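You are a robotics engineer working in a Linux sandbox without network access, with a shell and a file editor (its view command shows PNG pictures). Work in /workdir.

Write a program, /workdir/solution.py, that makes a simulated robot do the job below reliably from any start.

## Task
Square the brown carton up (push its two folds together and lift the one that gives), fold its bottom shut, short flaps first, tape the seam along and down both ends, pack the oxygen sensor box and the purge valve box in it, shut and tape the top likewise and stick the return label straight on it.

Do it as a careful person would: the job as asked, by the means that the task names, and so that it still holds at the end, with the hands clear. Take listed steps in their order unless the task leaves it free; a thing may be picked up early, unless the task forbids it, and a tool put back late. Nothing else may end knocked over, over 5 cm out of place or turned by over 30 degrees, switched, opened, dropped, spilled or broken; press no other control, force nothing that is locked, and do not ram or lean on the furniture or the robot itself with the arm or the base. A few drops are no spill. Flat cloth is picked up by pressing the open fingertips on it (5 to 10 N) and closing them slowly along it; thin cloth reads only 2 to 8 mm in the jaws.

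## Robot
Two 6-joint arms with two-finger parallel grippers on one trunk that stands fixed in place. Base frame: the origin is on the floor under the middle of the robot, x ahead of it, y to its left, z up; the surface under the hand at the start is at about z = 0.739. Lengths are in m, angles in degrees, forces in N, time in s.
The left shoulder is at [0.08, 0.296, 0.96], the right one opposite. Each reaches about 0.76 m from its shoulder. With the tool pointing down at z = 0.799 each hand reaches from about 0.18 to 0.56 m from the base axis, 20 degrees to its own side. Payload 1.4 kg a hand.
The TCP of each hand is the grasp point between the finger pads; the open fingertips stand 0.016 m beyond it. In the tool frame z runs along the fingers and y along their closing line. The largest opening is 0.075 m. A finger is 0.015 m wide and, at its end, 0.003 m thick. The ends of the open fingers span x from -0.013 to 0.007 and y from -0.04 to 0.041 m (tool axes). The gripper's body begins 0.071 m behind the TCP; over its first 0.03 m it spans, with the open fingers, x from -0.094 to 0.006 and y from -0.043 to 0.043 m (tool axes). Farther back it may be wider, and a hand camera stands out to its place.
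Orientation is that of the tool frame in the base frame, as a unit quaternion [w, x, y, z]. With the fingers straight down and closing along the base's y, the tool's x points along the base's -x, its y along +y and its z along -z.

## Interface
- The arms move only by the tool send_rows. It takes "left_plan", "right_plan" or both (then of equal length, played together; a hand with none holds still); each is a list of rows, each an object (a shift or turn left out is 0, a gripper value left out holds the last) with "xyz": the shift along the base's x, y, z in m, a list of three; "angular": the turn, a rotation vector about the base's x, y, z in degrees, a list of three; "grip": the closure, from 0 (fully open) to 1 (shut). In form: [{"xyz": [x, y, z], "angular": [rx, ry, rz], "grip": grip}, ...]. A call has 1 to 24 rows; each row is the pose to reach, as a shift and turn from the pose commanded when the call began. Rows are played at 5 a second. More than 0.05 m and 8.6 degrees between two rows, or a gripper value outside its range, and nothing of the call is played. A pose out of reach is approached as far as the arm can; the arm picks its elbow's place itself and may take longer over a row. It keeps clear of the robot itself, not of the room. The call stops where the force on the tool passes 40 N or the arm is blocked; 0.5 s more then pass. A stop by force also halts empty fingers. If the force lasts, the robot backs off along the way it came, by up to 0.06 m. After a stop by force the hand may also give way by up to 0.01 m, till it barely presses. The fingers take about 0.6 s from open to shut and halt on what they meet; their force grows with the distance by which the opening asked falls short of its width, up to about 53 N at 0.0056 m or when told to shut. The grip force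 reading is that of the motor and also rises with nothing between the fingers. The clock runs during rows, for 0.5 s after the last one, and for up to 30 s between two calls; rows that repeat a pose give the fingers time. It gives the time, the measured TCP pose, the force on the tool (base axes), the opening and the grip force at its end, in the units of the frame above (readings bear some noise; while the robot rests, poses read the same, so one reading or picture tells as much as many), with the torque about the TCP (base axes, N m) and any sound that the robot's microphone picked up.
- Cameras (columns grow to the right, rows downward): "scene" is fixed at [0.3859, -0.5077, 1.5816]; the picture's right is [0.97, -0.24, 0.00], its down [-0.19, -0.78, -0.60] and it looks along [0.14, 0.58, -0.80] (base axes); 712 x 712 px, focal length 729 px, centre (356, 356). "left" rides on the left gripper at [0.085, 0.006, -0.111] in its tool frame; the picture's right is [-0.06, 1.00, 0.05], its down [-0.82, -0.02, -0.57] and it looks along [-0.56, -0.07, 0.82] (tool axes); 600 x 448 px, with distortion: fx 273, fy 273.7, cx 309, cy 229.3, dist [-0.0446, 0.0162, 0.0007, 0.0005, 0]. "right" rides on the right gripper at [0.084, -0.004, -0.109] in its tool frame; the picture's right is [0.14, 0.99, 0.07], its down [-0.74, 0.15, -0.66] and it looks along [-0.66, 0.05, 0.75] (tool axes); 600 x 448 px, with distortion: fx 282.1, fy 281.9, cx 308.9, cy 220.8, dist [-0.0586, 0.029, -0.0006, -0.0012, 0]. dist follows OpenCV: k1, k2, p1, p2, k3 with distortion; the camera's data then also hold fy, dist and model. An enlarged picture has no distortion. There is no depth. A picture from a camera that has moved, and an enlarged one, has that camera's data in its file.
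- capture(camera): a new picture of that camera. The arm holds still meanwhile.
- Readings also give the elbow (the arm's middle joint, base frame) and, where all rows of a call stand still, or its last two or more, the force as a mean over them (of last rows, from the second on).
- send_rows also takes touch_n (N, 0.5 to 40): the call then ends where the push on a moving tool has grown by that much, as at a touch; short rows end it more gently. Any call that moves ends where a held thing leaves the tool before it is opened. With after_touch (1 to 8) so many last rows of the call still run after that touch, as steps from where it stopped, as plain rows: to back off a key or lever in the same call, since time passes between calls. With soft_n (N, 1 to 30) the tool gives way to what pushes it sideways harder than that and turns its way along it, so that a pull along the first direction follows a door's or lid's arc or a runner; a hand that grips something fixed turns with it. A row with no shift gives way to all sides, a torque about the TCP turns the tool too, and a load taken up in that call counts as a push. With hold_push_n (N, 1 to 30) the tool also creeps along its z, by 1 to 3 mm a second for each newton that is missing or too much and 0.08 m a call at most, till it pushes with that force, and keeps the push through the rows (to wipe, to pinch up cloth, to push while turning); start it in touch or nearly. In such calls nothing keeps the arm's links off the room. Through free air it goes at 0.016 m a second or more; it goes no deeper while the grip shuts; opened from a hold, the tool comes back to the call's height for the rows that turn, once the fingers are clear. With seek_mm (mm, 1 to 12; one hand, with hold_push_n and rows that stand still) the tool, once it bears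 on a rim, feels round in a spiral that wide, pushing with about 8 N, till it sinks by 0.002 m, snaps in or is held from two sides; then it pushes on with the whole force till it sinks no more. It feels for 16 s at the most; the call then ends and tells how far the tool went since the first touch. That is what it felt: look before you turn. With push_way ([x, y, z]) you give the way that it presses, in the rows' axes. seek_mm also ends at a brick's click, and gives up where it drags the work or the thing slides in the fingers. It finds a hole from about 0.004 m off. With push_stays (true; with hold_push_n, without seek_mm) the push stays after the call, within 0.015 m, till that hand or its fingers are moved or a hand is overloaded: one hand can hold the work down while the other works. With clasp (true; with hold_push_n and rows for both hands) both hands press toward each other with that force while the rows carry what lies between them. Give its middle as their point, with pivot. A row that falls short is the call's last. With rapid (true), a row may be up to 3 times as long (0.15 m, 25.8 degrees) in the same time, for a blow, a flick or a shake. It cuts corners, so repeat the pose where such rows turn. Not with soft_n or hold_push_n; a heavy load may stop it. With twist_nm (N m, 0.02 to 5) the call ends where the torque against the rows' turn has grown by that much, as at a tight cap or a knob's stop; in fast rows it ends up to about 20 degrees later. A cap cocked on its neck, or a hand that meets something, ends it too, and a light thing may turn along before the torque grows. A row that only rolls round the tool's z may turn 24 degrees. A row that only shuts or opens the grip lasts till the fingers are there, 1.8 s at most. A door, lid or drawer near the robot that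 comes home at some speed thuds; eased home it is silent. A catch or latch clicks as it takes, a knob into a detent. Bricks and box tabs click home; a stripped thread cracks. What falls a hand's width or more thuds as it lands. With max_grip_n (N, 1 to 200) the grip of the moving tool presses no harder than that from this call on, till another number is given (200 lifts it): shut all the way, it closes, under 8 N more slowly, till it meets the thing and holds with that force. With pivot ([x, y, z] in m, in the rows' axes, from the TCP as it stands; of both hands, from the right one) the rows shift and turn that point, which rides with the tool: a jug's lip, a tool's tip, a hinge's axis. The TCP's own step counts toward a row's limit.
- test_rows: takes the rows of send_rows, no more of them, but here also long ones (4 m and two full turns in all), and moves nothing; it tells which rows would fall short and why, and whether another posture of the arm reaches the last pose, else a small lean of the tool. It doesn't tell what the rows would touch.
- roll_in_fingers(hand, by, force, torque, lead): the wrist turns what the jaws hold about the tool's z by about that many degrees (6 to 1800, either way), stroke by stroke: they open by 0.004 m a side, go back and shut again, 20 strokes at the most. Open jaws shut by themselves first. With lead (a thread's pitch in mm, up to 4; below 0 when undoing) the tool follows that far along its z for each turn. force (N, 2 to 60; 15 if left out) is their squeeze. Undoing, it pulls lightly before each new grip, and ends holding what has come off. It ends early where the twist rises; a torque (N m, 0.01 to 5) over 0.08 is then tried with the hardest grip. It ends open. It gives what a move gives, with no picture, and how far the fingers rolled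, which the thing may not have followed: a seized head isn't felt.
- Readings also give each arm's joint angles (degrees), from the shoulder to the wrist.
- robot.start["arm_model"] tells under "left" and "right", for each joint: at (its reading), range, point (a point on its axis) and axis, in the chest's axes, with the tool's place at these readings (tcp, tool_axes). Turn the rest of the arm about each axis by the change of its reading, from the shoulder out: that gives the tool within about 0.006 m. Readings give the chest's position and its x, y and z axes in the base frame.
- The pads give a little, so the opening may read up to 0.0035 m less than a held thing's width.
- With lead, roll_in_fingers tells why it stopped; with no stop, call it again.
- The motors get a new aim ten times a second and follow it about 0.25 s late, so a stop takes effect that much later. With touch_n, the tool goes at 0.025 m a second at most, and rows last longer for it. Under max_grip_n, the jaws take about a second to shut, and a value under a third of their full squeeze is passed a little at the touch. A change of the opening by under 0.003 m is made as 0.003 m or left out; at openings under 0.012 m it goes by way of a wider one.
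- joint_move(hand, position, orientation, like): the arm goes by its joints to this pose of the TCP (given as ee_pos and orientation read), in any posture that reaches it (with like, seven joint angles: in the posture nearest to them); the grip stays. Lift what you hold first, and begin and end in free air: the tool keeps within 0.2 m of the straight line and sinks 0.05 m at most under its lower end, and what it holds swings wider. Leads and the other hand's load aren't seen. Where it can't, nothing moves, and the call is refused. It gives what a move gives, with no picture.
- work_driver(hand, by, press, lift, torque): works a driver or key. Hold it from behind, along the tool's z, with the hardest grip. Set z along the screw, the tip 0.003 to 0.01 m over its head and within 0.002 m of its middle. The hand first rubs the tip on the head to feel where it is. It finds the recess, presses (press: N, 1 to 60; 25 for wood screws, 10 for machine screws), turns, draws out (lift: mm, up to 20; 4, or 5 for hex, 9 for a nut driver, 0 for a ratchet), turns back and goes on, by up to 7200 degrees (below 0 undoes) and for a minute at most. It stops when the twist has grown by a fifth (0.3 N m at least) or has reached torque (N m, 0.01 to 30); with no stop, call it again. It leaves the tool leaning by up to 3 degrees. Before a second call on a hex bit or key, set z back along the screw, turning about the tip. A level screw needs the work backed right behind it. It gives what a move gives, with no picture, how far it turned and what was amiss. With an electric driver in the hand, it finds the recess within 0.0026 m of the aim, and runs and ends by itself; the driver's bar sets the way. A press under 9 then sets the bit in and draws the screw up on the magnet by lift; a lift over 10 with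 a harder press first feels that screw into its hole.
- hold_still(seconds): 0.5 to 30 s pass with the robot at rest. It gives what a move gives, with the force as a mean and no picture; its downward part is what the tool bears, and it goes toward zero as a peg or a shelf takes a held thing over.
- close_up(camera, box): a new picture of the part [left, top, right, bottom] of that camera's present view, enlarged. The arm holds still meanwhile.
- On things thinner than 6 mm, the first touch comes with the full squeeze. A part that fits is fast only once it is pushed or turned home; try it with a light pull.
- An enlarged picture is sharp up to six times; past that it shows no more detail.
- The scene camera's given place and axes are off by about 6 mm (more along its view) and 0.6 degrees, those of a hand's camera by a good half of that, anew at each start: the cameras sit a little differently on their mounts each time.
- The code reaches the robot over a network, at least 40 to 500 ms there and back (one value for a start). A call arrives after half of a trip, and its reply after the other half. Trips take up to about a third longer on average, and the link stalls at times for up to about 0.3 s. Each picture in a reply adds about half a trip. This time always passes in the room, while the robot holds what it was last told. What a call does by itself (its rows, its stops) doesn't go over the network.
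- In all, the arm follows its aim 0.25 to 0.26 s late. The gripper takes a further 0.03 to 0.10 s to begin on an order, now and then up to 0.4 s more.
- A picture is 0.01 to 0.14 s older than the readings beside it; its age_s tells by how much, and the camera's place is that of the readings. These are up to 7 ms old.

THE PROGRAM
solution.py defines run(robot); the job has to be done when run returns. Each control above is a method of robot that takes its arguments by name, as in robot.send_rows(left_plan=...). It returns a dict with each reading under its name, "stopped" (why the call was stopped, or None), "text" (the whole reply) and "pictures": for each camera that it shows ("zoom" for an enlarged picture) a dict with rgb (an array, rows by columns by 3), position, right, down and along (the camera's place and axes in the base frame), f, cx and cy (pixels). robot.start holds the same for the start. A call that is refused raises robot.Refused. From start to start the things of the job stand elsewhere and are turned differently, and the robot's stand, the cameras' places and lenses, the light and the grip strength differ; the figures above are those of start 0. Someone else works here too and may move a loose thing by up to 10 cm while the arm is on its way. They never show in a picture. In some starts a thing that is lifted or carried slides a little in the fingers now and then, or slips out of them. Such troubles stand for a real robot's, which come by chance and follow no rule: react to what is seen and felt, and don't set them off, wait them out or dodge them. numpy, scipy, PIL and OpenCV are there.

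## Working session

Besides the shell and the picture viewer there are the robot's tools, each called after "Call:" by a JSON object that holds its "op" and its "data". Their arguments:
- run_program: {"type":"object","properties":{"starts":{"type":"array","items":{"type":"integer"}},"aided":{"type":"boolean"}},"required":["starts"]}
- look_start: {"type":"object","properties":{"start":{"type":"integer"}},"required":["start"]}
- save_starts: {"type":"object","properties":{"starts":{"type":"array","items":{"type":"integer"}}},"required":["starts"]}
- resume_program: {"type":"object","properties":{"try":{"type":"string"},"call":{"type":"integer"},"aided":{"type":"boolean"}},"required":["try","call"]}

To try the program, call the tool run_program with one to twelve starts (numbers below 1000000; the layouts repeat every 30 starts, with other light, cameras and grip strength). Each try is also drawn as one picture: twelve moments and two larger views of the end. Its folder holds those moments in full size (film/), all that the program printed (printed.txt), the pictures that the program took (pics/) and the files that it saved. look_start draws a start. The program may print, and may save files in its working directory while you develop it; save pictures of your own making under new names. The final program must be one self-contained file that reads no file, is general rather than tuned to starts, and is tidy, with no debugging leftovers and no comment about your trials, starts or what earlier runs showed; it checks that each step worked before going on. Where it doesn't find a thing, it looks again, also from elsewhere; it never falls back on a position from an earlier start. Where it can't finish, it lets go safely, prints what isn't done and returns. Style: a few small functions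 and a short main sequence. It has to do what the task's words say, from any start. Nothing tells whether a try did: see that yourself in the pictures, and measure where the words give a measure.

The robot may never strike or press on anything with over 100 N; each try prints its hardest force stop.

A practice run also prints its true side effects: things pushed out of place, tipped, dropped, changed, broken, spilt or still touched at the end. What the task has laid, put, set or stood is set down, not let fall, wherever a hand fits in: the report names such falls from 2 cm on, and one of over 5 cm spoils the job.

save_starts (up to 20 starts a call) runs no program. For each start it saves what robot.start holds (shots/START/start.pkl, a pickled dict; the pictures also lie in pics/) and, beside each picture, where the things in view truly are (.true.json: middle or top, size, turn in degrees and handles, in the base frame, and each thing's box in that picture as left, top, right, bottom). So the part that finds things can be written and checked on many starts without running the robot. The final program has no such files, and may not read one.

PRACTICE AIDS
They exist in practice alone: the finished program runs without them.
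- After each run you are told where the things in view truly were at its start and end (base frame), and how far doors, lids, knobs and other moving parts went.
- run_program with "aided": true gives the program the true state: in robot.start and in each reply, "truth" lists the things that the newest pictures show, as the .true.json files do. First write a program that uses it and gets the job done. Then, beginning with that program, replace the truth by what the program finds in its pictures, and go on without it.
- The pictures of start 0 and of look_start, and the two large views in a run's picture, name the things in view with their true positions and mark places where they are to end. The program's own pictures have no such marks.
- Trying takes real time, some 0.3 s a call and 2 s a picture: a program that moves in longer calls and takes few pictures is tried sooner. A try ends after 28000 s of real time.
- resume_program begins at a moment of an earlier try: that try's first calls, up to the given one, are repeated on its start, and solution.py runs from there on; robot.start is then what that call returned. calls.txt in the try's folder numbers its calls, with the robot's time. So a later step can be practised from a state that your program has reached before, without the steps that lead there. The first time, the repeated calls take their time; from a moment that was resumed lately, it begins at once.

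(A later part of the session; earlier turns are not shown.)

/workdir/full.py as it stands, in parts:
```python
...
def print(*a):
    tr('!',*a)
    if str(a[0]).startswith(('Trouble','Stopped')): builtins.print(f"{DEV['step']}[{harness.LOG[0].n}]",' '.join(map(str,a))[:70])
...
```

Call:
{"op": "run_program", "data": {"starts": [20,21,22,23,24,25,26,27,28,29]}}

```text
start 20: the program ran to its end; ended at 1536 s after 627 calls; force stops 0; side effects: none; picture: runs/152_start20/film.png
truly, at the start (base frame, m): brown carton middle [0.441, 0.009, 0.739], turned -81.0 degrees; oxygen sensor box middle [0.32, 0.236, 0.755], turned 45.0 degrees; brown carton inside top [0.397, 0.002, 0.826], turned -81.0 degrees; purge valve box middle [0.392, 0.177, 0.758], turned 180.0 degrees; return label middle [0.558, 0.31, 0.812], turned -95.0 degrees; brown carton front bottom flap middle [0.348, -0.006, 0.739], turned to 0.0 degrees (shut 90.0, open 0.0); brown carton left bottom flap middle [0.347, 0.029, 0.746], turned to 0.0 degrees (shut 90.0, open 0.0); brown carton back bottom flap middle [0.375, -0.174, 0.749], turned to 0.0 degrees (shut 90.0, open 0.0); brown carton left wall middle [0.435, 0.044, 0.746], turned to 2.0 degrees (shut 90.0, open 0.0); brown carton right bottom flap middle [0.384, -0.208, 0.742], turned to -0.0 degrees (shut 90.0, open 0.0); brown carton back wall middle [0.468, -0.159, 0.749], turned to 178.0 degrees (shut 90.0, open 0.0); brown carton right wall middle [0.473, -0.194, 0.742], turned to 2.0 degrees (shut 90.0, open 0.0); brown carton left top flap middle [0.524, 0.058, 0.746], turned to 0.0 degrees (shut 90.0, open 0.0); brown carton front top flap middle [0.534, 0.024, 0.739], turned to 0.0 degrees (shut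 90.0, open 0.0); label feeder middle [0.584, 0.308, 0.775], turned -95.0 degrees; brown carton back top flap middle [0.56, -0.144, 0.749], turned to 0.0 degrees (shut 90.0, open 0.0)
truly, at the end (base frame, m): brown carton middle [0.472, -0.042, 0.79], turned -56.0 degrees; return label middle [0.439, -0.069, 0.842], turned -146.0 degrees; brown carton right top flap middle [0.444, -0.159, 0.832], turned to 95.9 degrees (shut 90.0, open 0.0); brown carton back top flap middle [0.367, -0.119, 0.84], turned to 90.3 degrees (shut 90.0, open 0.0); brown carton back wall middle [0.331, -0.142, 0.79], turned to 91.9 degrees (shut 90.0, open 0.0); brown carton right wall middle [0.469, -0.194, 0.79], turned to 88.1 degrees (shut 90.0, open 0.0); label feeder middle [0.584, 0.308, 0.775], turned -95.0 degrees; brown carton front top flap middle [0.437, -0.066, 0.84], turned to 90.4 degrees (shut 90.0, open 0.0); red tape gun middle [0.615, -0.42, 0.766], turned 76.0 degrees; brown carton left top flap middle [0.359, -0.026, 0.831], turned to 97.3 degrees (shut 90.0, open 0.0)
truly, parts that move: brown carton front bottom flap turns from 90 (shut) to 0 (open) degrees: 0 at the start, -2.7 to 90.5 on the way, 90 at the end; brown carton left bottom flap turns from 90 (shut) to 0 (open) degrees: 0 at the start, 0 to 163.1 on the way, 93.5 at the end; brown carton back bottom flap turns from 90 (shut) to 0 (open) degrees: 0 at the start, -4.7 to 90.5 on the way, 90 at the end; brown carton left wall turns from 90 (shut) to 0 (open) degrees: 2 at the start, 2 to 135 on the way, 88.1 at the end; brown carton right bottom flap turns from 90 (shut) to 0 (open) degrees: -0 at the start, -0.1 to 160.3 on the way, 91.9 at the end; brown carton back wall turns from 90 (shut) to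 0 (open) degrees: 178 at the start, 45 to 178 on the way, 91.9 at the end; brown carton right wall turns from 90 (shut) to 0 (open) degrees: 2 at the start, 2 to 135 on the way, 88.1 at the end; brown carton left top flap turns from 90 (shut) to 0 (open) degrees: 0 at the start, 0 to 162.4 on the way, 97.3 at the end
Done: setting the boxes aside
Trouble: stopped in row 4 (right hand): the held thing left the tool
Done: laying the tape gun ready
Done: squaring the carton up
Done: standing it on its end
Done: folding the bottom's short flaps
Done: shutting and taping the bottom
Done: turning the carton over
Done: packing the purge valve box
Done: packing the oxygen sensor box
Done: folding the top's short flaps
Done: shutting and taping the top
Done: sticking the label on
Done: putting the tape gun back

start 21: the program ran to its end; ended at 1810 s after 650 calls; force stops 0; side effects: none; picture: runs/152_start21/film.png
truly, at the start (base frame, m): brown carton middle [0.513, -0.209, 0.737], turned -106.0 degrees; oxygen sensor box middle [0.556, 0.152, 0.753], turned 150.0 degrees; brown carton inside top [0.47, -0.197, 0.823], turned -106.0 degrees; purge valve box middle [0.44, 0.098, 0.756], turned -107.0 degrees; return label middle [0.663, 0.03, 0.81], turned -98.0 degrees; brown carton back bottom flap middle [0.375, -0.346, 0.747], turned to 0.0 degrees (shut 90.0, open 0.0); brown carton front bottom flap middle [0.423, -0.183, 0.737], turned to 0.0 degrees (shut 90.0, open 0.0); brown carton left bottom flap middle [0.436, -0.15, 0.744], turned to 0.0 degrees (shut 90.0, open 0.0); brown carton right bottom flap middle [0.369, -0.381, 0.74], turned to -0.0 degrees (shut 90.0, open 0.0); brown carton back wall middle [0.465, -0.372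, 0.747], turned to 178.0 degrees (shut 90.0, open 0.0); brown carton left wall middle [0.522, -0.176, 0.744], turned to 2.0 degrees (shut 90.0, open 0.0); brown carton right wall middle [0.455, -0.406, 0.74], turned to 2.0 degrees (shut 90.0, open 0.0); brown carton back top flap middle [0.555, -0.399, 0.747], turned to 0.0 degrees (shut 90.0, open 0.0); brown carton front top flap middle [0.603, -0.236, 0.737], turned to 0.0 degrees (shut 90.0, open 0.0); brown carton left top flap middle [0.609, -0.201, 0.744], turned to 0.0 degrees (shut 90.0, open 0.0); brown carton right top flap middle [0.541, -0.431, 0.74], turned to -0.0 degrees (shut 90.0, open 0.0)
truly, at the end (base frame, m): brown carton middle [0.498, -0.048, 0.787], turned -57.0 degrees; return label middle [0.465, -0.077, 0.84], turned -147.0 degrees; brown carton right top flap middle [0.468, -0.165, 0.833], turned to 91.4 degrees (shut 90.0, open 0.0); brown carton back top flap middle [0.392, -0.124, 0.838], turned to 90.2 degrees (shut 90.0, open 0.0); brown carton back wall middle [0.356, -0.148, 0.787], turned to 92.2 degrees (shut 90.0, open 0.0); brown carton right wall middle [0.493, -0.2, 0.787], turned to 87.8 degrees (shut 90.0, open 0.0); red tape gun middle [0.487, -0.629, 0.764], turned 1.0 degrees; brown carton front top flap middle [0.462, -0.072, 0.838], turned to 90.4 degrees (shut 90.0, open 0.0); brown carton left top flap middle [0.385, -0.031, 0.828], turned to 98.0 degrees (shut 90.0, open 0.0)
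truly, parts that move: brown carton back bottom flap turns from 90 (shut) to 0 (open) degrees: 0 at the start, -4.1 to 90.4 on the way, 90 at the end; brown carton front bottom flap turns from 90 (shut) to 0 (open) degrees: 0 at the start, -1.5 to 90.4 on the way, 90 at the end; brown carton left bottom flap turns from 90 (shut) to 0 (open) degrees: 0 at the start, 0 to 159.2 on the way, 91.3 at the end; brown carton right bottom flap turns from 90 (shut) to 0 (open) degrees: -0 at the start, -0 to 155.7 on the way, 89.7 at the end; brown carton back wall turns from 90 (shut) to 0 (open) degrees: 178 at the start, 45 to 178 on the way, 92.2 at the end; brown carton left wall turns from 90 (shut) to 0 (open) degrees: 2 at the start, 2 to 135 on the way, 87.8 at the end; brown carton right wall turns from 90 (shut) to 0 (open) degrees: 2 at the start, 2 to 135 on the way, 87.8 at the end; brown carton back top flap turns from 90 (shut) to 0 (open) degrees: 0 at the start, -50.8 to 90.3 on the way, 90.2 at the end
Done: setting the boxes aside
Done: laying the tape gun ready
Done: squaring the carton up
Done: standing it on its end
Trouble: a flap did not fold
Done: folding the bottom's short flaps
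Done: shutting and taping the bottom
Done: turning the carton over
Done: packing the purge valve box
Done: packing the oxygen sensor box
Done: folding the top's short flaps
Done: shutting and taping the top
Done: sticking the label on
Done: putting the tape gun back

start 22: the program ran to its end; ended at 1386 s after 584 calls; force stops 0; side effects: none; picture: runs/152_start22/film.png
truly, at the start (base frame, m): brown carton middle [0.488, -0.01, 0.735], turned -86.0 degrees; oxygen sensor box middle [0.299, 0.293, 0.75], turned -45.0 degrees; brown carton inside top [0.443, -0.013, 0.821], turned -86.0 degrees; purge valve box middle [0.45, 0.175, 0.752], turned 56.0 degrees; return label middle [0.552, 0.265, 0.808], turned -81.0 degrees; brown carton front bottom flap middle [0.394, -0.016, 0.735], turned to 0.0 degrees (shut 90.0, open 0.0); brown carton left bottom flap middle [0.396, 0.019, 0.742], turned to 0.0 degrees (shut 90.0, open 0.0); brown carton back bottom flap middle [0.406, -0.186, 0.744], turned to 0.0 degrees (shut 90.0, open 0.0); brown carton right bottom flap middle [0.412, -0.22, 0.738], turned to -0.0 degrees (shut 90.0, open 0.0); brown carton left wall middle [0.486, 0.025, 0.742], turned to 2.0 degrees (shut 90.0, open 0.0); brown carton back wall middle [0.499, -0.179, 0.744], turned to 178.0 degrees (shut 90.0, open 0.0); label feeder middle [0.577, 0.269, 0.77], turned -81.0 degrees; brown carton right wall middle [0.502, -0.215, 0.738], turned to 2.0 degrees (shut 90.0, open 0.0); brown carton left top flap middle [0.575, 0.031, 0.742], turned to 0.0 degrees (shut 90.0, open 0.0); brown carton front top flap middle [0.582, -0.004, 0.735], turned to 0.0 degrees (shut 90.0, open 0.0); brown carton back top flap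 middle [0.593, -0.173, 0.744], turned to 0.0 degrees (shut 90.0, open 0.0)
truly, at the end (base frame, m): brown carton middle [0.487, -0.025, 0.785], turned -54.0 degrees; return label middle [0.456, -0.054, 0.838], turned -144.0 degrees; brown carton right top flap middle [0.463, -0.142, 0.829], turned to 93.6 degrees (shut 90.0, open 0.0); brown carton back top flap middle [0.383, -0.104, 0.836], turned to 90.3 degrees (shut 90.0, open 0.0); brown carton back wall middle [0.348, -0.129, 0.785], turned to 91.1 degrees (shut 90.0, open 0.0); brown carton right wall middle [0.489, -0.176, 0.785], turned to 88.9 degrees (shut 90.0, open 0.0); red tape gun middle [0.586, -0.401, 0.762], turned 17.0 degrees; label feeder middle [0.577, 0.269, 0.77], turned -81.0 degrees; brown carton front top flap middle [0.452, -0.05, 0.836], turned to 90.5 degrees (shut 90.0, open 0.0); brown carton left top flap middle [0.372, -0.013, 0.828], turned to 95.3 degrees (shut 90.0, open 0.0)
truly, parts that move: brown carton front bottom flap turns from 90 (shut) to 0 (open) degrees: 0 at the start, -1 to 90.5 on the way, 90 at the end; brown carton left bottom flap turns from 90 (shut) to 0 (open) degrees: 0 at the start, -0.4 to 160.5 on the way, 91.8 at the end; brown carton back bottom flap turns from 90 (shut) to 0 (open) degrees: 0 at the start, -4.5 to 90.5 on the way, 90 at the end; brown carton right bottom flap turns from 90 (shut) to 0 (open) degrees: -0 at the start, -0.2 to 156.1 on the way, 89.7 at the end; brown carton left wall turns from 90 (shut) to 0 (open) degrees: 2 at the start, 2 to 135 on the way, 88.9 at the end; brown carton back wall turns from 90 (shut) to 0 (open) degrees: 178 at the start, 45 to 178 on the way, 91.1 at the end; brown carton right wall turns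 from 90 (shut) to 0 (open) degrees: 2 at the start, 2 to 135 on the way, 88.9 at the end; brown carton left top flap turns from 90 (shut) to 0 (open) degrees: 0 at the start, 0 to 158.8 on the way, 95.3 at the end
Done: setting the boxes aside
Done: laying the tape gun ready
Done: squaring the carton up
Done: standing it on its end
Done: folding the bottom's short flaps
Done: shutting and taping the bottom
Done: turning the carton over
Done: packing the purge valve box
Done: packing the oxygen sensor box
Done: folding the top's short flaps
Done: shutting and taping the top
Done: sticking the label on
Done: putting the tape gun back

start 23: the program ran to its end; ended at 1399 s after 594 calls; force stops 0; side effects: none; picture: runs/152_start23/film.png
truly, at the start (base frame, m): brown carton middle [0.405, -0.253, 0.743], turned -80.0 degrees; oxygen sensor box middle [0.52, 0.058, 0.76], turned -88.0 degrees; brown carton inside top [0.361, -0.261, 0.829], turned -80.0 degrees; purge valve box middle [0.358, 0.008, 0.763], turned 50.0 degrees; return label middle [0.606, -0.067, 0.816], turned -113.0 degrees; brown carton left bottom flap middle [0.31, -0.234, 0.75], turned to 0.0 degrees (shut 90.0, open 0.0); brown carton front bottom flap middle [0.312, -0.269, 0.743], turned to 0.0 degrees (shut 90.0, open 0.0); brown carton left wall middle [0.399, -0.219, 0.75], turned to 2.0 degrees (shut 90.0, open 0.0); brown carton back bottom flap middle [0.341, -0.436, 0.752], turned to 0.0 degrees (shut 90.0, open 0.0); brown carton left top flap middle [0.488, -0.204, 0.75], turned to 0.0 degrees (shut 90.0, open 0.0); brown carton front top flap middle [0.497, -0.238, 0.743], turned to 0.0 degrees (shut 90.0, open 0.0); brown carton back wall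 middle [0.433, -0.421, 0.752], turned to 178.0 degrees (shut 90.0, open 0.0); brown carton back top flap middle [0.526, -0.405, 0.752], turned to 0.0 degrees (shut 90.0, open 0.0); label feeder middle [0.629, -0.077, 0.778], turned -113.0 degrees
truly, at the end (base frame, m): brown carton middle [0.471, -0.036, 0.793], turned -56.0 degrees; return label middle [0.44, -0.062, 0.846], turned -145.0 degrees; brown carton right top flap middle [0.443, -0.153, 0.837], turned to 94.5 degrees (shut 90.0, open 0.0); brown carton back top flap middle [0.366, -0.113, 0.844], turned to 90.3 degrees (shut 90.0, open 0.0); brown carton right wall middle [0.468, -0.188, 0.793], turned to 87.8 degrees (shut 90.0, open 0.0); brown carton back wall middle [0.33, -0.137, 0.793], turned to 92.2 degrees (shut 90.0, open 0.0); brown carton front top flap middle [0.435, -0.06, 0.844], turned to 90.4 degrees (shut 90.0, open 0.0); brown carton left top flap middle [0.358, -0.02, 0.836], turned to 95.0 degrees (shut 90.0, open 0.0); red tape gun middle [0.392, -0.7, 0.77], turned 11.0 degrees
truly, parts that move: brown carton left bottom flap turns from 90 (shut) to 0 (open) degrees: 0 at the start, -0.2 to 158.3 on the way, 90.4 at the end; brown carton front bottom flap turns from 90 (shut) to 0 (open) degrees: 0 at the start, -3 to 90.4 on the way, 90 at the end; brown carton left wall turns from 90 (shut) to 0 (open) degrees: 2 at the start, 2 to 135 on the way, 87.8 at the end; brown carton back bottom flap turns from 90 (shut) to 0 (open) degrees: 0 at the start, -3.5 to 90.4 on the way, 90 at the end; brown carton left top flap turns from 90 (shut) to 0 (open) degrees: 0 at the start, -0.2 to 158.5 on the way, 95 at the end; brown carton front top flap turns from 90 (shut) to 0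 (open) degrees: 0 at the start, -49.2 to 90.4 on the way, 90.4 at the end; brown carton back wall turns from 90 (shut) to 0 (open) degrees: 178 at the start, 45 to 178 on the way, 92.2 at the end; brown carton back top flap turns from 90 (shut) to 0 (open) degrees: 0 at the start, -51.6 to 90.4 on the way, 90.3 at the end
Done: setting the boxes aside
Done: laying the tape gun ready
Done: squaring the carton up
Done: standing it on its end
Done: folding the bottom's short flaps
Done: shutting and taping the bottom
Done: turning the carton over
Done: packing the purge valve box
Done: packing the oxygen sensor box
Done: folding the top's short flaps
Done: shutting and taping the top
Done: sticking the label on
Done: putting the tape gun back

start 24: the program ran to its end; ended at 1449 s after 596 calls; force stops 0; side effects: none; picture: runs/152_start24/film.png
truly, at the start (base frame, m): brown carton middle [0.463, 0.024, 0.735], turned -62.0 degrees; oxygen sensor box middle [0.379, 0.339, 0.753], turned 170.0 degrees; brown carton inside top [0.423, 0.003, 0.822], turned -62.0 degrees; purge valve box middle [0.455, 0.243, 0.756], turned -86.0 degrees; return label middle [0.56, 0.349, 0.808], turned -46.0 degrees; brown carton left bottom flap middle [0.367, 0.013, 0.742], turned to 0.0 degrees (shut 90.0, open 0.0); brown carton front bottom flap middle [0.38, -0.02, 0.735], turned to 0.0 degrees (shut 90.0, open 0.0); brown carton left wall middle [0.446, 0.055, 0.742], turned to 2.0 degrees (shut 90.0, open 0.0); brown carton back bottom flap middle [0.461, -0.17, 0.745], turned to 0.0 degrees (shut 90.0, open 0.0); brown carton right bottom flap middle [0.481, -0.199, 0.738], turned to -0.0 degrees (shut 90.0, open 0.0); brown carton back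 wall middle [0.543, -0.125, 0.745], turned to 178.0 degrees (shut 90.0, open 0.0); brown carton left top flap middle [0.525, 0.098, 0.742], turned to 0.0 degrees (shut 90.0, open 0.0); brown carton front top flap middle [0.545, 0.069, 0.735], turned to 0.0 degrees (shut 90.0, open 0.0); brown carton right wall middle [0.56, -0.156, 0.738], turned to 2.0 degrees (shut 90.0, open 0.0); label feeder middle [0.579, 0.367, 0.771], turned -46.0 degrees; brown carton back top flap middle [0.626, -0.081, 0.745], turned to 0.0 degrees (shut 90.0, open 0.0)
truly, at the end (base frame, m): brown carton middle [0.507, -0.021, 0.786], turned -53.0 degrees; return label middle [0.476, -0.051, 0.838], turned -143.0 degrees; brown carton back top flap middle [0.406, -0.103, 0.836], turned to 90.3 degrees (shut 90.0, open 0.0); brown carton back wall middle [0.371, -0.129, 0.786], turned to 91.5 degrees (shut 90.0, open 0.0); brown carton right top flap middle [0.486, -0.138, 0.829], turned to 94.4 degrees (shut 90.0, open 0.0); label feeder middle [0.579, 0.367, 0.771], turned -46.0 degrees; brown carton right wall middle [0.513, -0.172, 0.786], turned to 88.5 degrees (shut 90.0, open 0.0); brown carton front top flap middle [0.473, -0.047, 0.836], turned to 90.4 degrees (shut 90.0, open 0.0); brown carton left top flap middle [0.392, -0.011, 0.83], turned to 93.4 degrees (shut 90.0, open 0.0); red tape gun middle [0.622, -0.327, 0.762], turned 24.0 degrees
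truly, parts that move: brown carton left bottom flap turns from 90 (shut) to 0 (open) degrees: 0 at the start, -0.1 to 160.2 on the way, 92.1 at the end; brown carton front bottom flap turns from 90 (shut) to 0 (open) degrees: 0 at the start, -1 to 90.5 on the way, 90 at the end; brown carton left wall turns from 90 (shut) to 0 (open) degrees: 2 at the start, 2 to 135 on the way, 88.5 at the end; brown carton back bottom flap turns from 90 (shut) to 0 (open) degrees: 0 at the start, -4 to 90.5 on the way, 90 at the end; brown carton right bottom flap turns from 90 (shut) to 0 (open) degrees: -0 at the start, -0 to 156.9 on the way, 90.1 at the end; brown carton back wall turns from 90 (shut) to 0 (open) degrees: 178 at the start, 45 to 178 on the way, 91.5 at the end; brown carton left top flap turns from 90 (shut) to 0 (open) degrees: 0 at the start, -0.3 to 155 on the way, 93.4 at the end; brown carton front top flap turns from 90 (shut) to 0 (open) degrees: 0 at the start, -51.1 to 90.4 on the way, 90.4 at the end
Done: setting the boxes aside
Done: laying the tape gun ready
Done: squaring the carton up
Done: standing it on its end
Done: folding the bottom's short flaps
Done: shutting and taping the bottom
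Done: turning the carton over
Done: packing the purge valve box
Done: packing the oxygen sensor box
Done: folding the top's short flaps
Done: shutting and taping the top
Done: sticking the label on
Done: putting the tape gun back

start 25: the program ran to its end; ended at 1526 s after 621 calls; force stops 0; side effects: none; picture: runs/152_start25/film.png
truly, at the start (base frame, m): brown carton middle [0.471, -0.169, 0.745], turned -113.0 degrees; oxygen sensor box middle [0.315, 0.074, 0.762], turned -86.0 degrees; brown carton inside top [0.43, -0.152, 0.831], turned -113.0 degrees; purge valve box middle [0.399, 0.119, 0.765], turned -75.0 degrees; return label middle [0.523, 0.054, 0.818], turned -62.0 degrees; brown carton front bottom flap middle [0.384, -0.133, 0.745], turned to 0.0 degrees (shut 90.0, open 0.0); brown carton back bottom flap middle [0.319, -0.29, 0.755], turned to 0.0 degrees (shut 90.0, open 0.0); brown carton left bottom flap middle [0.401, -0.102, 0.752], turned to 0.0 degrees (shut 90.0, open 0.0); brown carton back wall middle [0.405, -0.326, 0.755], turned to 178.0 degrees (shut 90.0, open 0.0); brown carton left wall middle [0.484, -0.137, 0.752], turned to 2.0 degrees (shut 90.0, open 0.0); brown carton front top flap middle [0.557, -0.205, 0.745], turned to 0.0 degrees (shut 90.0, open 0.0); brown carton back top flap middle [0.492, -0.362, 0.755], turned to 0.0 degrees (shut 90.0, open 0.0); brown carton left top flap middle [0.567, -0.171, 0.752], turned to 0.0 degrees (shut 90.0, open 0.0); label feeder middle [0.545, 0.067, 0.78], turned -62.0 degrees
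truly, at the end (base frame, m): brown carton middle [0.507, -0.119, 0.795], turned -67.0 degrees; return label middle [0.465, -0.144, 0.848], turned -156.0 degrees; brown carton right top flap middle [0.458, -0.227, 0.839], turned to 94.0 degrees (shut 90.0, open 0.0); brown carton back top flap middle [0.389, -0.174, 0.846], turned to 90.3 degrees (shut 90.0, open 0.0); brown carton right wall middle [0.476, -0.267, 0.795], turned to 88.5 degrees (shut 90.0, open 0.0); brown carton back wall middle [0.349, -0.191, 0.795], turned to 91.5 degrees (shut 90.0, open 0.0); red tape gun middle [0.453, -0.577, 0.772], turned 37.0 degrees; brown carton front top flap middle [0.467, -0.136, 0.846], turned to 90.5 degrees (shut 90.0, open 0.0); brown carton left top flap middle [0.398, -0.082, 0.837], turned to 96.4 degrees (shut 90.0, open 0.0); brown carton left wall middle [0.38, -0.043, 0.795], turned to 88.5 degrees (shut 90.0, open 0.0)
truly, parts that move: brown carton front bottom flap turns from 90 (shut) to 0 (open) degrees: 0 at the start, -2.9 to 90.5 on the way, 90 at the end; brown carton back bottom flap turns from 90 (shut) to 0 (open) degrees: 0 at the start, -4.4 to 90.5 on the way, 90 at the end; brown carton left bottom flap turns from 90 (shut) to 0 (open) degrees: 0 at the start, 0 to 161.1 on the way, 92.5 at the end; brown carton back wall turns from 90 (shut) to 0 (open) degrees: 178 at the start, 45 to 178 on the way, 91.5 at the end; brown carton left wall turns from 90 (shut) to 0 (open) degrees: 2 at the start, 2 to 135 on the way, 88.5 at the end; brown carton front top flap turns from 90 (shut) to 0 (open) degrees: 0 at the start, -49 to 90.5 on the way, 90.5 at the end; brown carton back top flap turns from 90 (shut) to 0 (open) degrees: 0 at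 the start, -50.8 to 90.4 on the way, 90.3 at the end; brown carton left top flap turns from 90 (shut) to 0 (open) degrees: 0 at the start, -0.8 to 159.7 on the way, 96.4 at the end
Done: setting the boxes aside
Done: laying the tape gun ready
Done: squaring the carton up
Done: standing it on its end
Done: folding the bottom's short flaps
Done: shutting and taping the bottom
Done: turning the carton over
Done: packing the purge valve box
Done: packing the oxygen sensor box
Done: folding the top's short flaps
Done: shutting and taping the top
Done: sticking the label on
Done: putting the tape gun back

start 26: the program ran to its end; ended at 1286 s after 564 calls; force stops 0; side effects: none; picture: runs/152_start26/film.png
truly, at the start (base frame, m): brown carton middle [0.47, -0.057, 0.739], turned -66.0 degrees; oxygen sensor box middle [0.385, 0.179, 0.754], turned 32.0 degrees; brown carton inside top [0.429, -0.075, 0.826], turned -66.0 degrees; purge valve box middle [0.395, 0.341, 0.757], turned 162.0 degrees; return label middle [0.652, 0.207, 0.813], turned -118.0 degrees; brown carton left bottom flap middle [0.373, -0.062, 0.746], turned to 0.0 degrees (shut 90.0, open 0.0); brown carton front bottom flap middle [0.384, -0.096, 0.739], turned to 0.0 degrees (shut 90.0, open 0.0); brown carton left wall middle [0.455, -0.025, 0.746], turned to 2.0 degrees (shut 90.0, open 0.0); brown carton back bottom flap middle [0.454, -0.25, 0.749], turned to 0.0 degrees (shut 90.0, open 0.0); brown carton right bottom flap middle [0.472, -0.281, 0.742], turned to -0.0 degrees (shut 90.0, open 0.0); brown carton back wall middle [0.54, -0.212, 0.749], turned to 178.0 degrees (shut 90.0, open 0.0); brown carton left top flap middle [0.537, 0.012, 0.746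], turned to 0.0 degrees (shut 90.0, open 0.0); brown carton front top flap middle [0.555, -0.018, 0.739], turned to 0.0 degrees (shut 90.0, open 0.0); label feeder middle [0.675, 0.194, 0.775], turned -118.0 degrees; brown carton back top flap middle [0.625, -0.173, 0.749], turned to 0.0 degrees (shut 90.0, open 0.0); red tape gun middle [0.554, -0.432, 0.766], turned 21.0 degrees
truly, at the end (base frame, m): brown carton middle [0.487, -0.035, 0.79], turned -57.0 degrees; return label middle [0.455, -0.063, 0.843], turned -147.0 degrees; brown carton right top flap middle [0.458, -0.152, 0.833], turned to 94.1 degrees (shut 90.0, open 0.0); brown carton back top flap middle [0.381, -0.112, 0.84], turned to 90.3 degrees (shut 90.0, open 0.0); brown carton back wall middle [0.345, -0.136, 0.79], turned to 92.2 degrees (shut 90.0, open 0.0); brown carton right wall middle [0.483, -0.188, 0.79], turned to 87.8 degrees (shut 90.0, open 0.0); red tape gun middle [0.558, -0.43, 0.766], turned 22.0 degrees; brown carton front top flap middle [0.451, -0.059, 0.84], turned to 90.3 degrees (shut 90.0, open 0.0); brown carton left top flap middle [0.374, -0.019, 0.834], turned to 93.9 degrees (shut 90.0, open 0.0)
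truly, parts that move: brown carton left bottom flap turns from 90 (shut) to 0 (open) degrees: 0 at the start, 0 to 158.5 on the way, 90.3 at the end; brown carton front bottom flap turns from 90 (shut) to 0 (open) degrees: 0 at the start, -2.7 to 90.4 on the way, 90 at the end; brown carton left wall turns from 90 (shut) to 0 (open) degrees: 2 at the start, 2 to 135 on the way, 87.8 at the end; brown carton back bottom flap turns from 90 (shut) to 0 (open) degrees: 0 at the start, -4.4 to 90.4 on the way, 90 at the end; brown carton right bottom flap turns from 90 (shut) to 0 (open) degrees: -0 at the start, -0 to 157.3 on the way, 89.8 at the end; brown carton back wall turns from 90 (shut) to 0 (open) degrees: 178 at the start, 45 to 178 on the way, 92.2 at the end; brown carton left top flap turns from 90 (shut) to 0 (open) degrees: 0 at the start, -0.4 to 157.3 on the way, 93.9 at the end; brown carton front top flap turns from 90 (shut) to 0 (open) degrees: 0 at the start, -51 to 90.4 on the way, 90.3 at the end
Done: setting the boxes aside
Done: laying the tape gun ready
Done: squaring the carton up
Done: standing it on its end
Done: folding the bottom's short flaps
Done: shutting and taping the bottom
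Done: turning the carton over
Done: packing the purge valve box
Done: packing the oxygen sensor box
Done: folding the top's short flaps
Done: shutting and taping the top
Done: sticking the label on
Done: putting the tape gun back

start 27: the program ran to its end; ended at 1349 s after 584 calls; force stops 0; side effects: none; picture: runs/152_start27/film.png
truly, at the start (base frame, m): brown carton middle [0.519, -0.198, 0.739], turned -88.0 degrees; oxygen sensor box middle [0.518, 0.07, 0.754], turned 101.0 degrees; brown carton inside top [0.474, -0.2, 0.826], turned -88.0 degrees; purge valve box middle [0.452, 0.215, 0.757], turned -52.0 degrees; return label middle [0.629, 0.097, 0.812], turned -69.0 degrees; brown carton left bottom flap middle [0.428, -0.166, 0.746], turned to 0.0 degrees (shut 90.0, open 0.0); brown carton front bottom flap middle [0.425, -0.201, 0.739], turned to 0.0 degrees (shut 90.0, open 0.0); brown carton left wall middle [0.517, -0.163, 0.746], turned to 2.0 degrees (shut 90.0, open 0.0); brown carton back bottom flap middle [0.431, -0.371, 0.749], turned to 0.0 degrees (shut 90.0, open 0.0); brown carton back wall middle [0.525, -0.368, 0.749], turned to 178.0 degrees (shut 90.0, open 0.0); brown carton left top flap middle [0.607, -0.16, 0.746], turned to 0.0 degrees (shut 90.0, open 0.0); brown carton front top flap middle [0.612, -0.195, 0.739], turned to 0.0 degrees (shut 90.0, open 0.0); brown carton back top flap middle [0.618, -0.365, 0.749], turned to 0.0 degrees (shut 90.0, open 0.0); red tape gun middle [0.43, -0.566, 0.766], turned -22.0 degrees; leaflet middle [0.776, -0.269, 0.87], turned -94.0 degrees
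truly, at the end (base frame, m): brown carton middle [0.484, -0.021, 0.79], turned -53.0 degrees; return label middle [0.449, -0.048, 0.842], turned -143.0 degrees; brown carton back top flap middle [0.384, -0.104, 0.84], turned to 90.2 degrees (shut 90.0, open 0.0); brown carton right top flap middle [0.463, -0.14, 0.834], turned to 93.1 degrees (shut 90.0, open 0.0); brown carton back wall middle [0.349, -0.13, 0.79], turned to 92.2 degrees (shut 90.0, open 0.0); red tape gun middle [0.427, -0.566, 0.766], turned -22.0 degrees; brown carton right wall middle [0.49, -0.173, 0.79], turned to 87.8 degrees (shut 90.0, open 0.0); brown carton front top flap middle [0.45, -0.047, 0.84], turned to 90.4 degrees (shut 90.0, open 0.0); brown carton left top flap middle [0.371, -0.012, 0.833], turned to 94.1 degrees (shut 90.0, open 0.0)
truly, parts that move: brown carton left bottom flap turns from 90 (shut) to 0 (open) degrees: 0 at the start, -0.6 to 159 on the way, 90.6 at the end; brown carton front bottom flap turns from 90 (shut) to 0 (open) degrees: 0 at the start, -2.9 to 90.4 on the way, 90 at the end; brown carton left wall turns from 90 (shut) to 0 (open) degrees: 2 at the start, 2 to 135 on the way, 87.8 at the end; brown carton back bottom flap turns from 90 (shut) to 0 (open) degrees: 0 at the start, -3.9 to 90.4 on the way, 90 at the end; brown carton back wall turns from 90 (shut) to 0 (open) degrees: 178 at the start, 45 to 178 on the way, 92.2 at the end; brown carton left top flap turns from 90 (shut) to 0 (open) degrees: 0 at the start, 0 to 157.6 on the way, 94.1 at the end; brown carton front top flap turns from 90 (shut) to 0 (open) degrees: 0 at the start, -50.9 to 90.4 on the way, 90.4 at the end; brown carton back top flap turns from 90 (shut) to 0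 (open) degrees: 0 at the start, -50.9 to 90.4 on the way, 90.2 at the end
Done: setting the boxes aside
Done: laying the tape gun ready
Done: squaring the carton up
Done: standing it on its end
Done: folding the bottom's short flaps
Done: shutting and taping the bottom
Done: turning the carton over
Done: packing the purge valve box
Done: packing the oxygen sensor box
Done: folding the top's short flaps
Done: shutting and taping the top
Done: sticking the label on
Done: putting the tape gun back

start 28: the program ran to its end; ended at 1310 s after 582 calls; force stops 0; side effects: none; picture: runs/152_start28/film.png
truly, at the start (base frame, m): brown carton middle [0.467, -0.092, 0.748], turned -71.0 degrees; oxygen sensor box middle [0.454, 0.232, 0.764], turned 73.0 degrees; brown carton inside top [0.424, -0.106, 0.835], turned -71.0 degrees; purge valve box middle [0.46, 0.116, 0.766], turned 8.0 degrees; return label middle [0.614, 0.16, 0.822], turned -102.0 degrees; brown carton left bottom flap middle [0.37, -0.088, 0.755], turned to 0.0 degrees (shut 90.0, open 0.0); brown carton front bottom flap middle [0.378, -0.122, 0.748], turned to 0.0 degrees (shut 90.0, open 0.0); brown carton left wall middle [0.455, -0.058, 0.755], turned to 2.0 degrees (shut 90.0, open 0.0); brown carton back bottom flap middle [0.433, -0.283, 0.758], turned to 0.0 degrees (shut 90.0, open 0.0); brown carton right bottom flap middle [0.448, -0.315, 0.751], turned to -0.0 degrees (shut 90.0, open 0.0); brown carton back wall middle [0.522, -0.252, 0.758], turned to 178.0 degrees (shut 90.0, open 0.0); brown carton left top flap middle [0.54, -0.029, 0.755], turned to 0.0 degrees (shut 90.0, open 0.0); brown carton front top flap middle [0.555, -0.061, 0.748],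 turned to 0.0 degrees (shut 90.0, open 0.0); brown carton back top flap middle [0.61, -0.222, 0.758], turned to 0.0 degrees (shut 90.0, open 0.0); brown carton right top flap middle [0.618, -0.256, 0.751], turned to -0.0 degrees (shut 90.0, open 0.0); red tape gun middle [0.522, -0.456, 0.776], turned -5.0 degrees
truly, at the end (base frame, m): brown carton middle [0.484, -0.017, 0.799], turned -53.0 degrees; return label middle [0.452, -0.05, 0.852], turned -144.0 degrees; brown carton back top flap middle [0.383, -0.1, 0.849], turned to 90.3 degrees (shut 90.0, open 0.0); brown carton right top flap middle [0.462, -0.135, 0.842], turned to 94.9 degrees (shut 90.0, open 0.0); brown carton back wall middle [0.349, -0.126, 0.799], turned to 92.3 degrees (shut 90.0, open 0.0); red tape gun middle [0.517, -0.455, 0.776], turned -6.0 degrees; brown carton right wall middle [0.489, -0.169, 0.799], turned to 87.7 degrees (shut 90.0, open 0.0); brown carton front top flap middle [0.449, -0.043, 0.849], turned to 90.4 degrees (shut 90.0, open 0.0); brown carton left top flap middle [0.37, -0.007, 0.841], turned to 96.2 degrees (shut 90.0, open 0.0); brown carton left wall middle [0.343, 0.026, 0.799], turned to 87.7 degrees (shut 90.0, open 0.0)
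truly, parts that move: brown carton left bottom flap turns from 90 (shut) to 0 (open) degrees: 0 at the start, -0.1 to 158.7 on the way, 90.6 at the end; brown carton front bottom flap turns from 90 (shut) to 0 (open) degrees: 0 at the start, -0.8 to 90.4 on the way, 90 at the end; brown carton left wall turns from 90 (shut) to 0 (open) degrees: 2 at the start, 2 to 135 on the way, 87.7 at the end; brown carton back bottom flap turns from 90 (shut) to 0 (open) degrees: 0 at the start, -3.9 to 90.4 on the way, 90 at the end; brown carton right bottom flap turns from 90 (shut) to 0 (open) degrees: -0 at the start, -0 to 157 on the way, 89.7 at the end; brown carton back wall turns from 90 (shut) to 0 (open) degrees: 178 at the start, 45 to 178 on the way, 92.3 at the end; brown carton left top flap turns from 90 (shut) to 0 (open) degrees: 0 at the start, -0.1 to 160.1 on the way, 96.2 at the end; brown carton front top flap turns from 90 (shut) to 0 (open) degrees: 0 at the start, -51 to 90.4 on the way, 90.4 at the end
Done: setting the boxes aside
Done: laying the tape gun ready
Done: squaring the carton up
Done: standing it on its end
Done: folding the bottom's short flaps
Done: shutting and taping the bottom
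Done: turning the carton over
Done: packing the purge valve box
Done: packing the oxygen sensor box
Done: folding the top's short flaps
Done: shutting and taping the top
Done: sticking the label on
Done: putting the tape gun back

start 29: the program ran to its end; ended at 1491 s after 611 calls; force stops 0; side effects: none; picture: runs/152_start29/film.png
truly, at the start (base frame, m): brown carton middle [0.506, 0.063, 0.737], turned -95.0 degrees; oxygen sensor box middle [0.36, 0.262, 0.754], turned 147.0 degrees; brown carton inside top [0.462, 0.067, 0.824], turned -95.0 degrees; purge valve box middle [0.471, 0.256, 0.757], turned -79.0 degrees; return label middle [0.556, 0.382, 0.81], turned -52.0 degrees; brown carton back bottom flap middle [0.399, -0.098, 0.747], turned to 0.0 degrees (shut 90.0, open 0.0); brown carton right bottom flap middle [0.4, -0.134, 0.74], turned to -0.0 degrees (shut 90.0, open 0.0); brown carton front bottom flap middle [0.413, 0.071, 0.737], turned to 0.0 degrees (shut 90.0, open 0.0); brown carton left bottom flap middle [0.42, 0.106, 0.744], turned to 0.0 degrees (shut 90.0, open 0.0); brown carton back wall middle [0.492, -0.106, 0.747], turned to 178.0 degrees (shut 90.0, open 0.0); brown carton right wall middle [0.489, -0.141, 0.74], turned to 2.0 degrees (shut 90.0, open 0.0); brown carton left wall middle [0.509, 0.098, 0.744], turned to 2.0 degrees (shut 90.0, open 0.0); brown carton back top flap middle [0.586, -0.114, 0.747], turned to 0.0 degrees (shut 90.0, open 0.0); label feeder middle [0.577, 0.398, 0.773], turned -52.0 degrees; brown carton right top flap middle [0.579, -0.149, 0.74], turned to -0.0 degrees (shut 90.0, open 0.0); brown carton front top flap middle [0.6, 0.055, 0.737], turned to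 0.0 degrees (shut 90.0, open 0.0)
truly, at the end (base frame, m): brown carton middle [0.495, -0.023, 0.788], turned -53.0 degrees; return label middle [0.461, -0.052, 0.84], turned -143.0 degrees; brown carton back top flap middle [0.393, -0.104, 0.838], turned to 90.3 degrees (shut 90.0, open 0.0); brown carton right top flap middle [0.473, -0.14, 0.832], turned to 93.8 degrees (shut 90.0, open 0.0); brown carton back wall middle [0.358, -0.13, 0.788], turned to 91.2 degrees (shut 90.0, open 0.0); brown carton right wall middle [0.499, -0.174, 0.788], turned to 88.8 degrees (shut 90.0, open 0.0); label feeder middle [0.577, 0.398, 0.773], turned -52.0 degrees; brown carton front top flap middle [0.461, -0.049, 0.838], turned to 90.4 degrees (shut 90.0, open 0.0); brown carton left top flap middle [0.38, -0.013, 0.831], turned to 94.5 degrees (shut 90.0, open 0.0)
truly, parts that move: brown carton back bottom flap turns from 90 (shut) to 0 (open) degrees: 0 at the start, -4.1 to 90.5 on the way, 90 at the end; brown carton right bottom flap turns from 90 (shut) to 0 (open) degrees: -0 at the start, -0 to 156.6 on the way, 90 at the end; brown carton front bottom flap turns from 90 (shut) to 0 (open) degrees: 0 at the start, -2.7 to 90.5 on the way, 90 at the end; brown carton left bottom flap turns from 90 (shut) to 0 (open) degrees: 0 at the start, 0 to 160.6 on the way, 92.1 at the end; brown carton back wall turns from 90 (shut) to 0 (open) degrees: 178 at the start, 45 to 178 on the way, 91.2 at the end; brown carton right wall turns from 90 (shut) to 0 (open) degrees: 2 at the start, 2 to 135 on the way, 88.8 at the end; brown carton left wall turns from 90 (shut) to 0 (open) degrees: 2 at the start, 2 to 135 on the way, 88.8 at the end; brown carton back top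 flap turns from 90 (shut) to 0 (open) degrees: 0 at the start, -50.5 to 90.4 on the way, 90.3 at the end
Done: setting the boxes aside
Done: laying the tape gun ready
Done: squaring the carton up
Done: standing it on its end
Done: folding the bottom's short flaps
Done: shutting and taping the bottom
Done: turning the carton over
Done: packing the purge valve box
Done: packing the oxygen sensor box
Done: folding the top's short flaps
Done: shutting and taping the top
Done: sticking the label on
Done: putting the tape gun back
```

```bash
cd /workdir && ls runs/152_start20/film; ls runs/152_start20/pics | wc -l; ls runs/152_start20/pics | tail -4; for s in 20 26; do awk '$4=="capture"||$4=="hold_still"||$4=="close_up"{printf "%s%s ",$1,($4=="capture"?"":substr($4,1,1))}' runs/152_start$s/calls.txt; echo; done; awk '$4=="capture"||$4=="hold_still"||$4=="close_up"{printf "%s%s ",$1,($4=="capture"?"":substr($4,1,1))}' runs/150_start93/calls.txt; grep STEP runs/150_start93/trace.txt | cut -d' ' -f1 | tr '\n' ' '
```

```text
00_0s.png
01_50s.png
02_104s.png
03_151s.png
04_218s.png
05_359s.png
06_508s.png
07_782s.png
08_918s.png
09_1072s.png
10_1327s.png
11_1536s.png
196
673_right.json
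673_right.png
684_right.json
684_right.png
2 3 5 6 8 9 11 12 14 15 17 18 20 21 23 24 26 38 56 60 61 70 73 85 86 98 99 114h 120 121 133 134 138 139 148h 154 155 158 159 168h 175 176 196h 202 203 210h 216 217 224h 230 231 235 236 257 260 266 295 303 304 307 310 321 322 326 327 336 337 342 343 354 355 365h 372 373 376 387 391 403 411h 417 418 425h 431 432 453h 459 460 467h 473 474 481h 487 488 492 493 514 517 523 552 559 560 562 564 566 611 613 624 
2 3 5 6 8 9 11 12 14 15 17 18 20 21 23 24 26 38 39 51 52 67h 74 75 87 88 97h 103 104 112h 119 120 141h 147 148 155h 161 162 169h 175 176 195 198 204 233 241 242 245 248 259 260 264 265 275 276 281 282 293 294 304h 311 312 315 327 331 343 351h 358 359 367h 373 374 394h 400 401 408h 414 415 422h 428 429 449 452 458 487 494 495 497 500 502 546 548 550 561 
2 3 5 6 8 9 11 12 14 15 17 18 20 21 23 24 26 37 49 50 64 65 80h 86 87 98 99 108h 115 116 124h 131 132 153h 159 160 168h 174 175 182h 188 189 208 211 217 246 254 255 257 259 268 269 273 274 284 285 290 291 302 303 313h 320 321 324 335 339 351 359h 365 366 374h 380 381 400h 406 407 414h 420 421 425 426 434h 440 441 461 464 470 499 507 508 511 514 516 560 562 573 0[24] 1[35] 2[45] 3[87] 4[99] 5[160] 6[259] 7[303] 8[335] 9[351] 10[407] 11[514] 12[560] 
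```

```bash
cd /workdir && cat > tmp/final.py <<'E'
import sys,glob,cv2,numpy as np,os
rows=[]
for run in sys.argv[1:]:
    calls=[l.split() for l in open(f'{run}/calls.txt') if l[0].isdigit()]
    caps=[int(c[0]) for c in calls if c[3] in('capture','close_up')]; holds=[int(c[0]) for c in calls if c[3]=='hold_still']
    pics=sorted(glob.glob(f'{run}/pics/*.png'),key=lambda f:int(os.path.basename(f).split('_')[0]))[3:]
    assert len(pics)==len(caps),(len(pics),len(caps))
    cam=[p[:-4].split('_')[-1][0] for p in pics]
    idx=[i+2 for i in range(3,len(caps)-3) if cam[i-3:i+4]==list('rrrlrlr') and caps[i+1]==caps[i]+1 and caps[i+3]>caps[i+2]+1 and caps[i-1]-caps[i-2]>20]
    pack=[i for i in range(idx[0]+6,idx[-1]) if cam[i-2:i+3]==list('llllr')][-1]
    label=max(i for i in range(len(caps)) if cam[i]=='l')
    pick=[idx[0],idx[0]+1,pack,idx[-1],idx[-1]+1,label]
    print(run,len(idx),[caps[i] for i in pick])
    ims=[cv2.resize(cv2.imread(pics[i]),(330,246),interpolation=cv2.INTER_AREA) for i in pick]
    cv2.putText(ims[0],run[-3:],(4,22),0,0.8,(255,255,255),2); rows.append(np.hstack(ims))
cv2.imwrite('tmp/s.png',np.vstack(rows))
E
python3 tmp/final.py runs/152_start2[0-4]
```

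```text
runs/152_start20 2 [307, 310, 403, 562, 564, 611]
runs/152_start21 2 [318, 321, 426, 585, 588, 633]
runs/152_start22 2 [257, 260, 353, 511, 514, 566]
runs/152_start23 2 [283, 286, 382, 539, 541, 589]
runs/152_start24 2 [277, 280, 377, 529, 532, 580]
```

View /workdir/tmp/s.png

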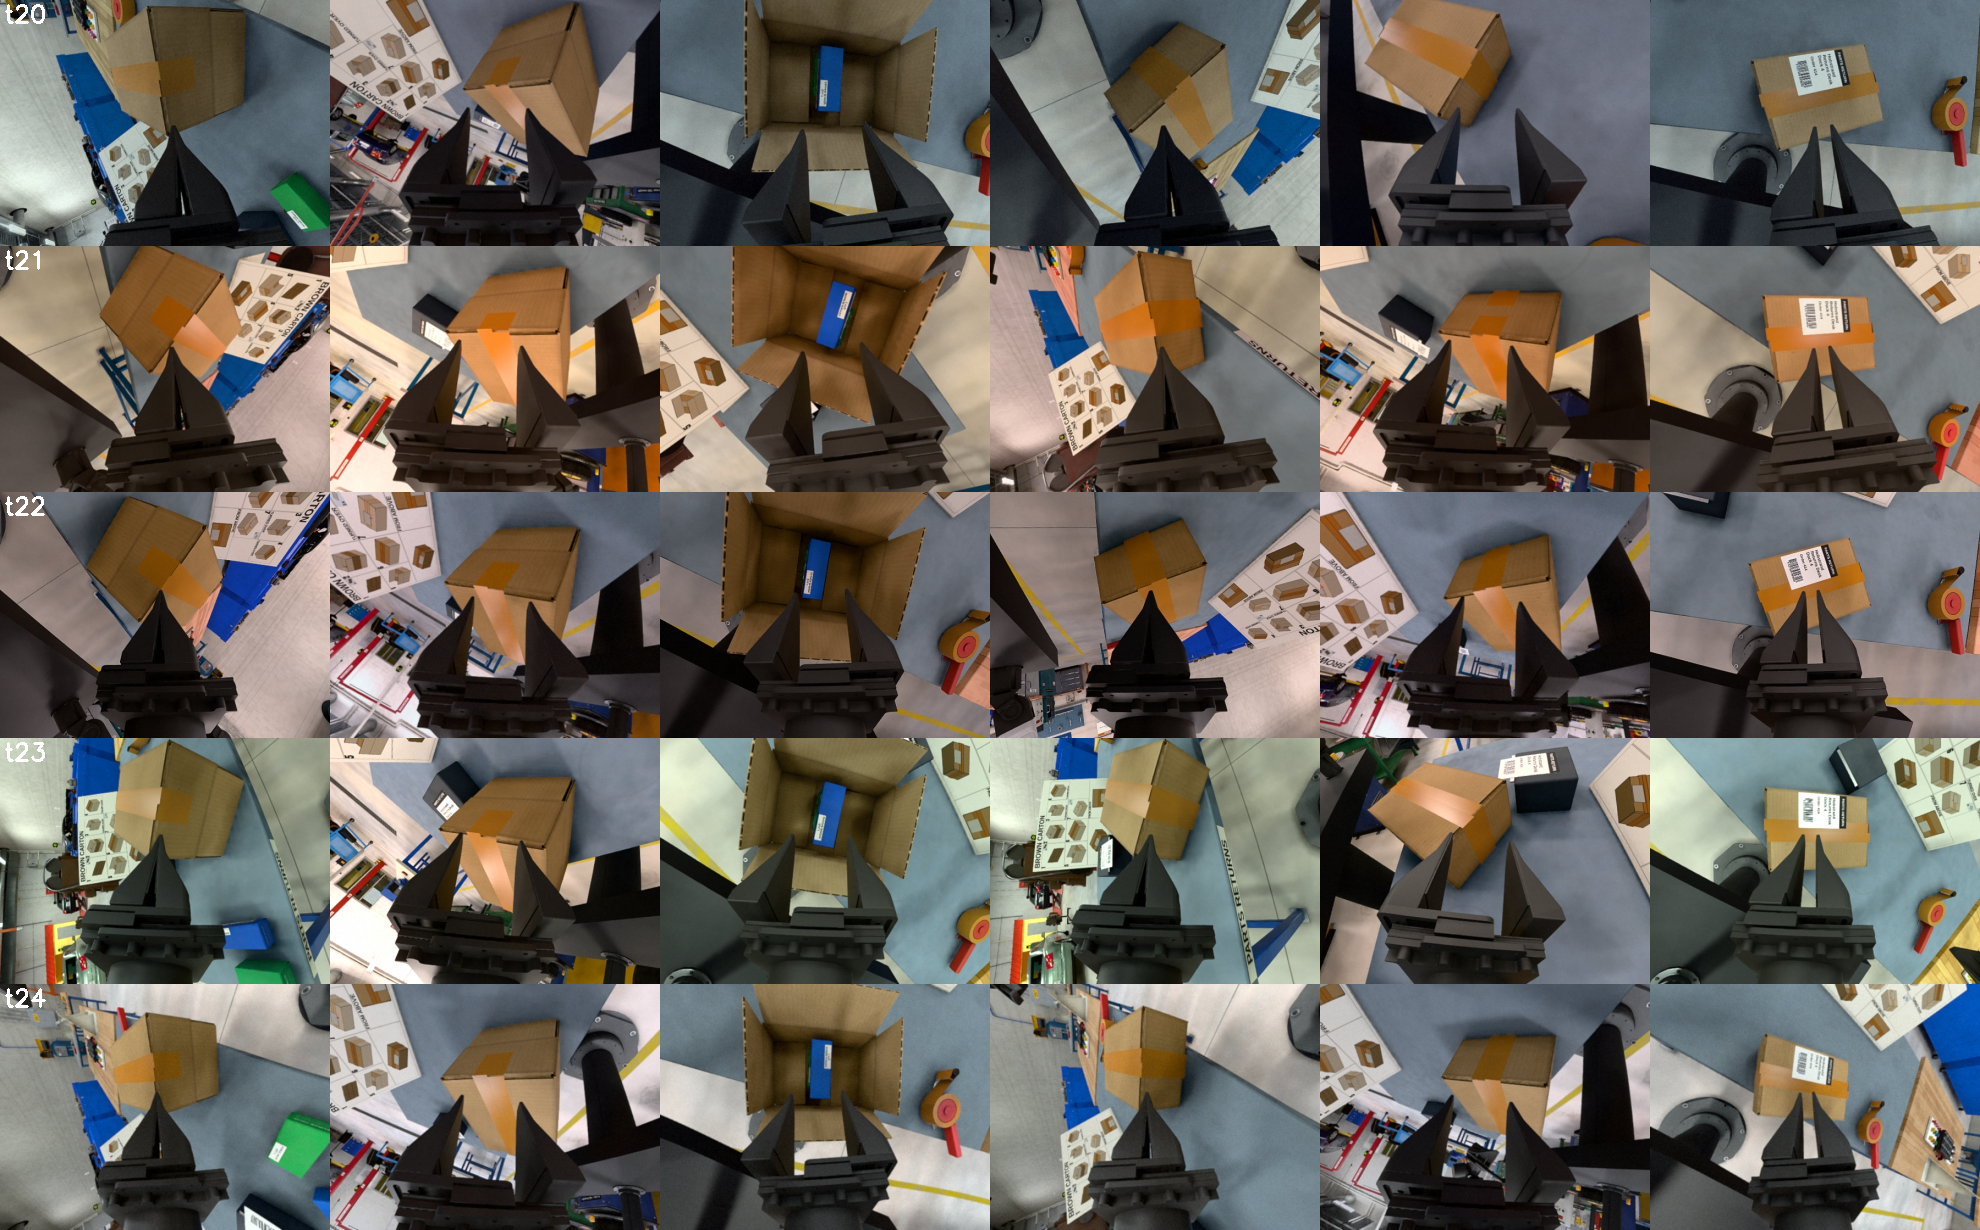

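```bash
cd /workdir && python3 tmp/final.py runs/152_start2[5-9]
```

```text
runs/152_start25 2 [269, 272, 381, 535, 538, 604]
runs/152_start26 2 [245, 248, 343, 497, 500, 546]
runs/152_start27 2 [256, 259, 359, 517, 520, 567]
runs/152_start28 2 [262, 265, 365, 517, 520, 565]
runs/152_start29 2 [280, 283, 380, 546, 549, 596]
```

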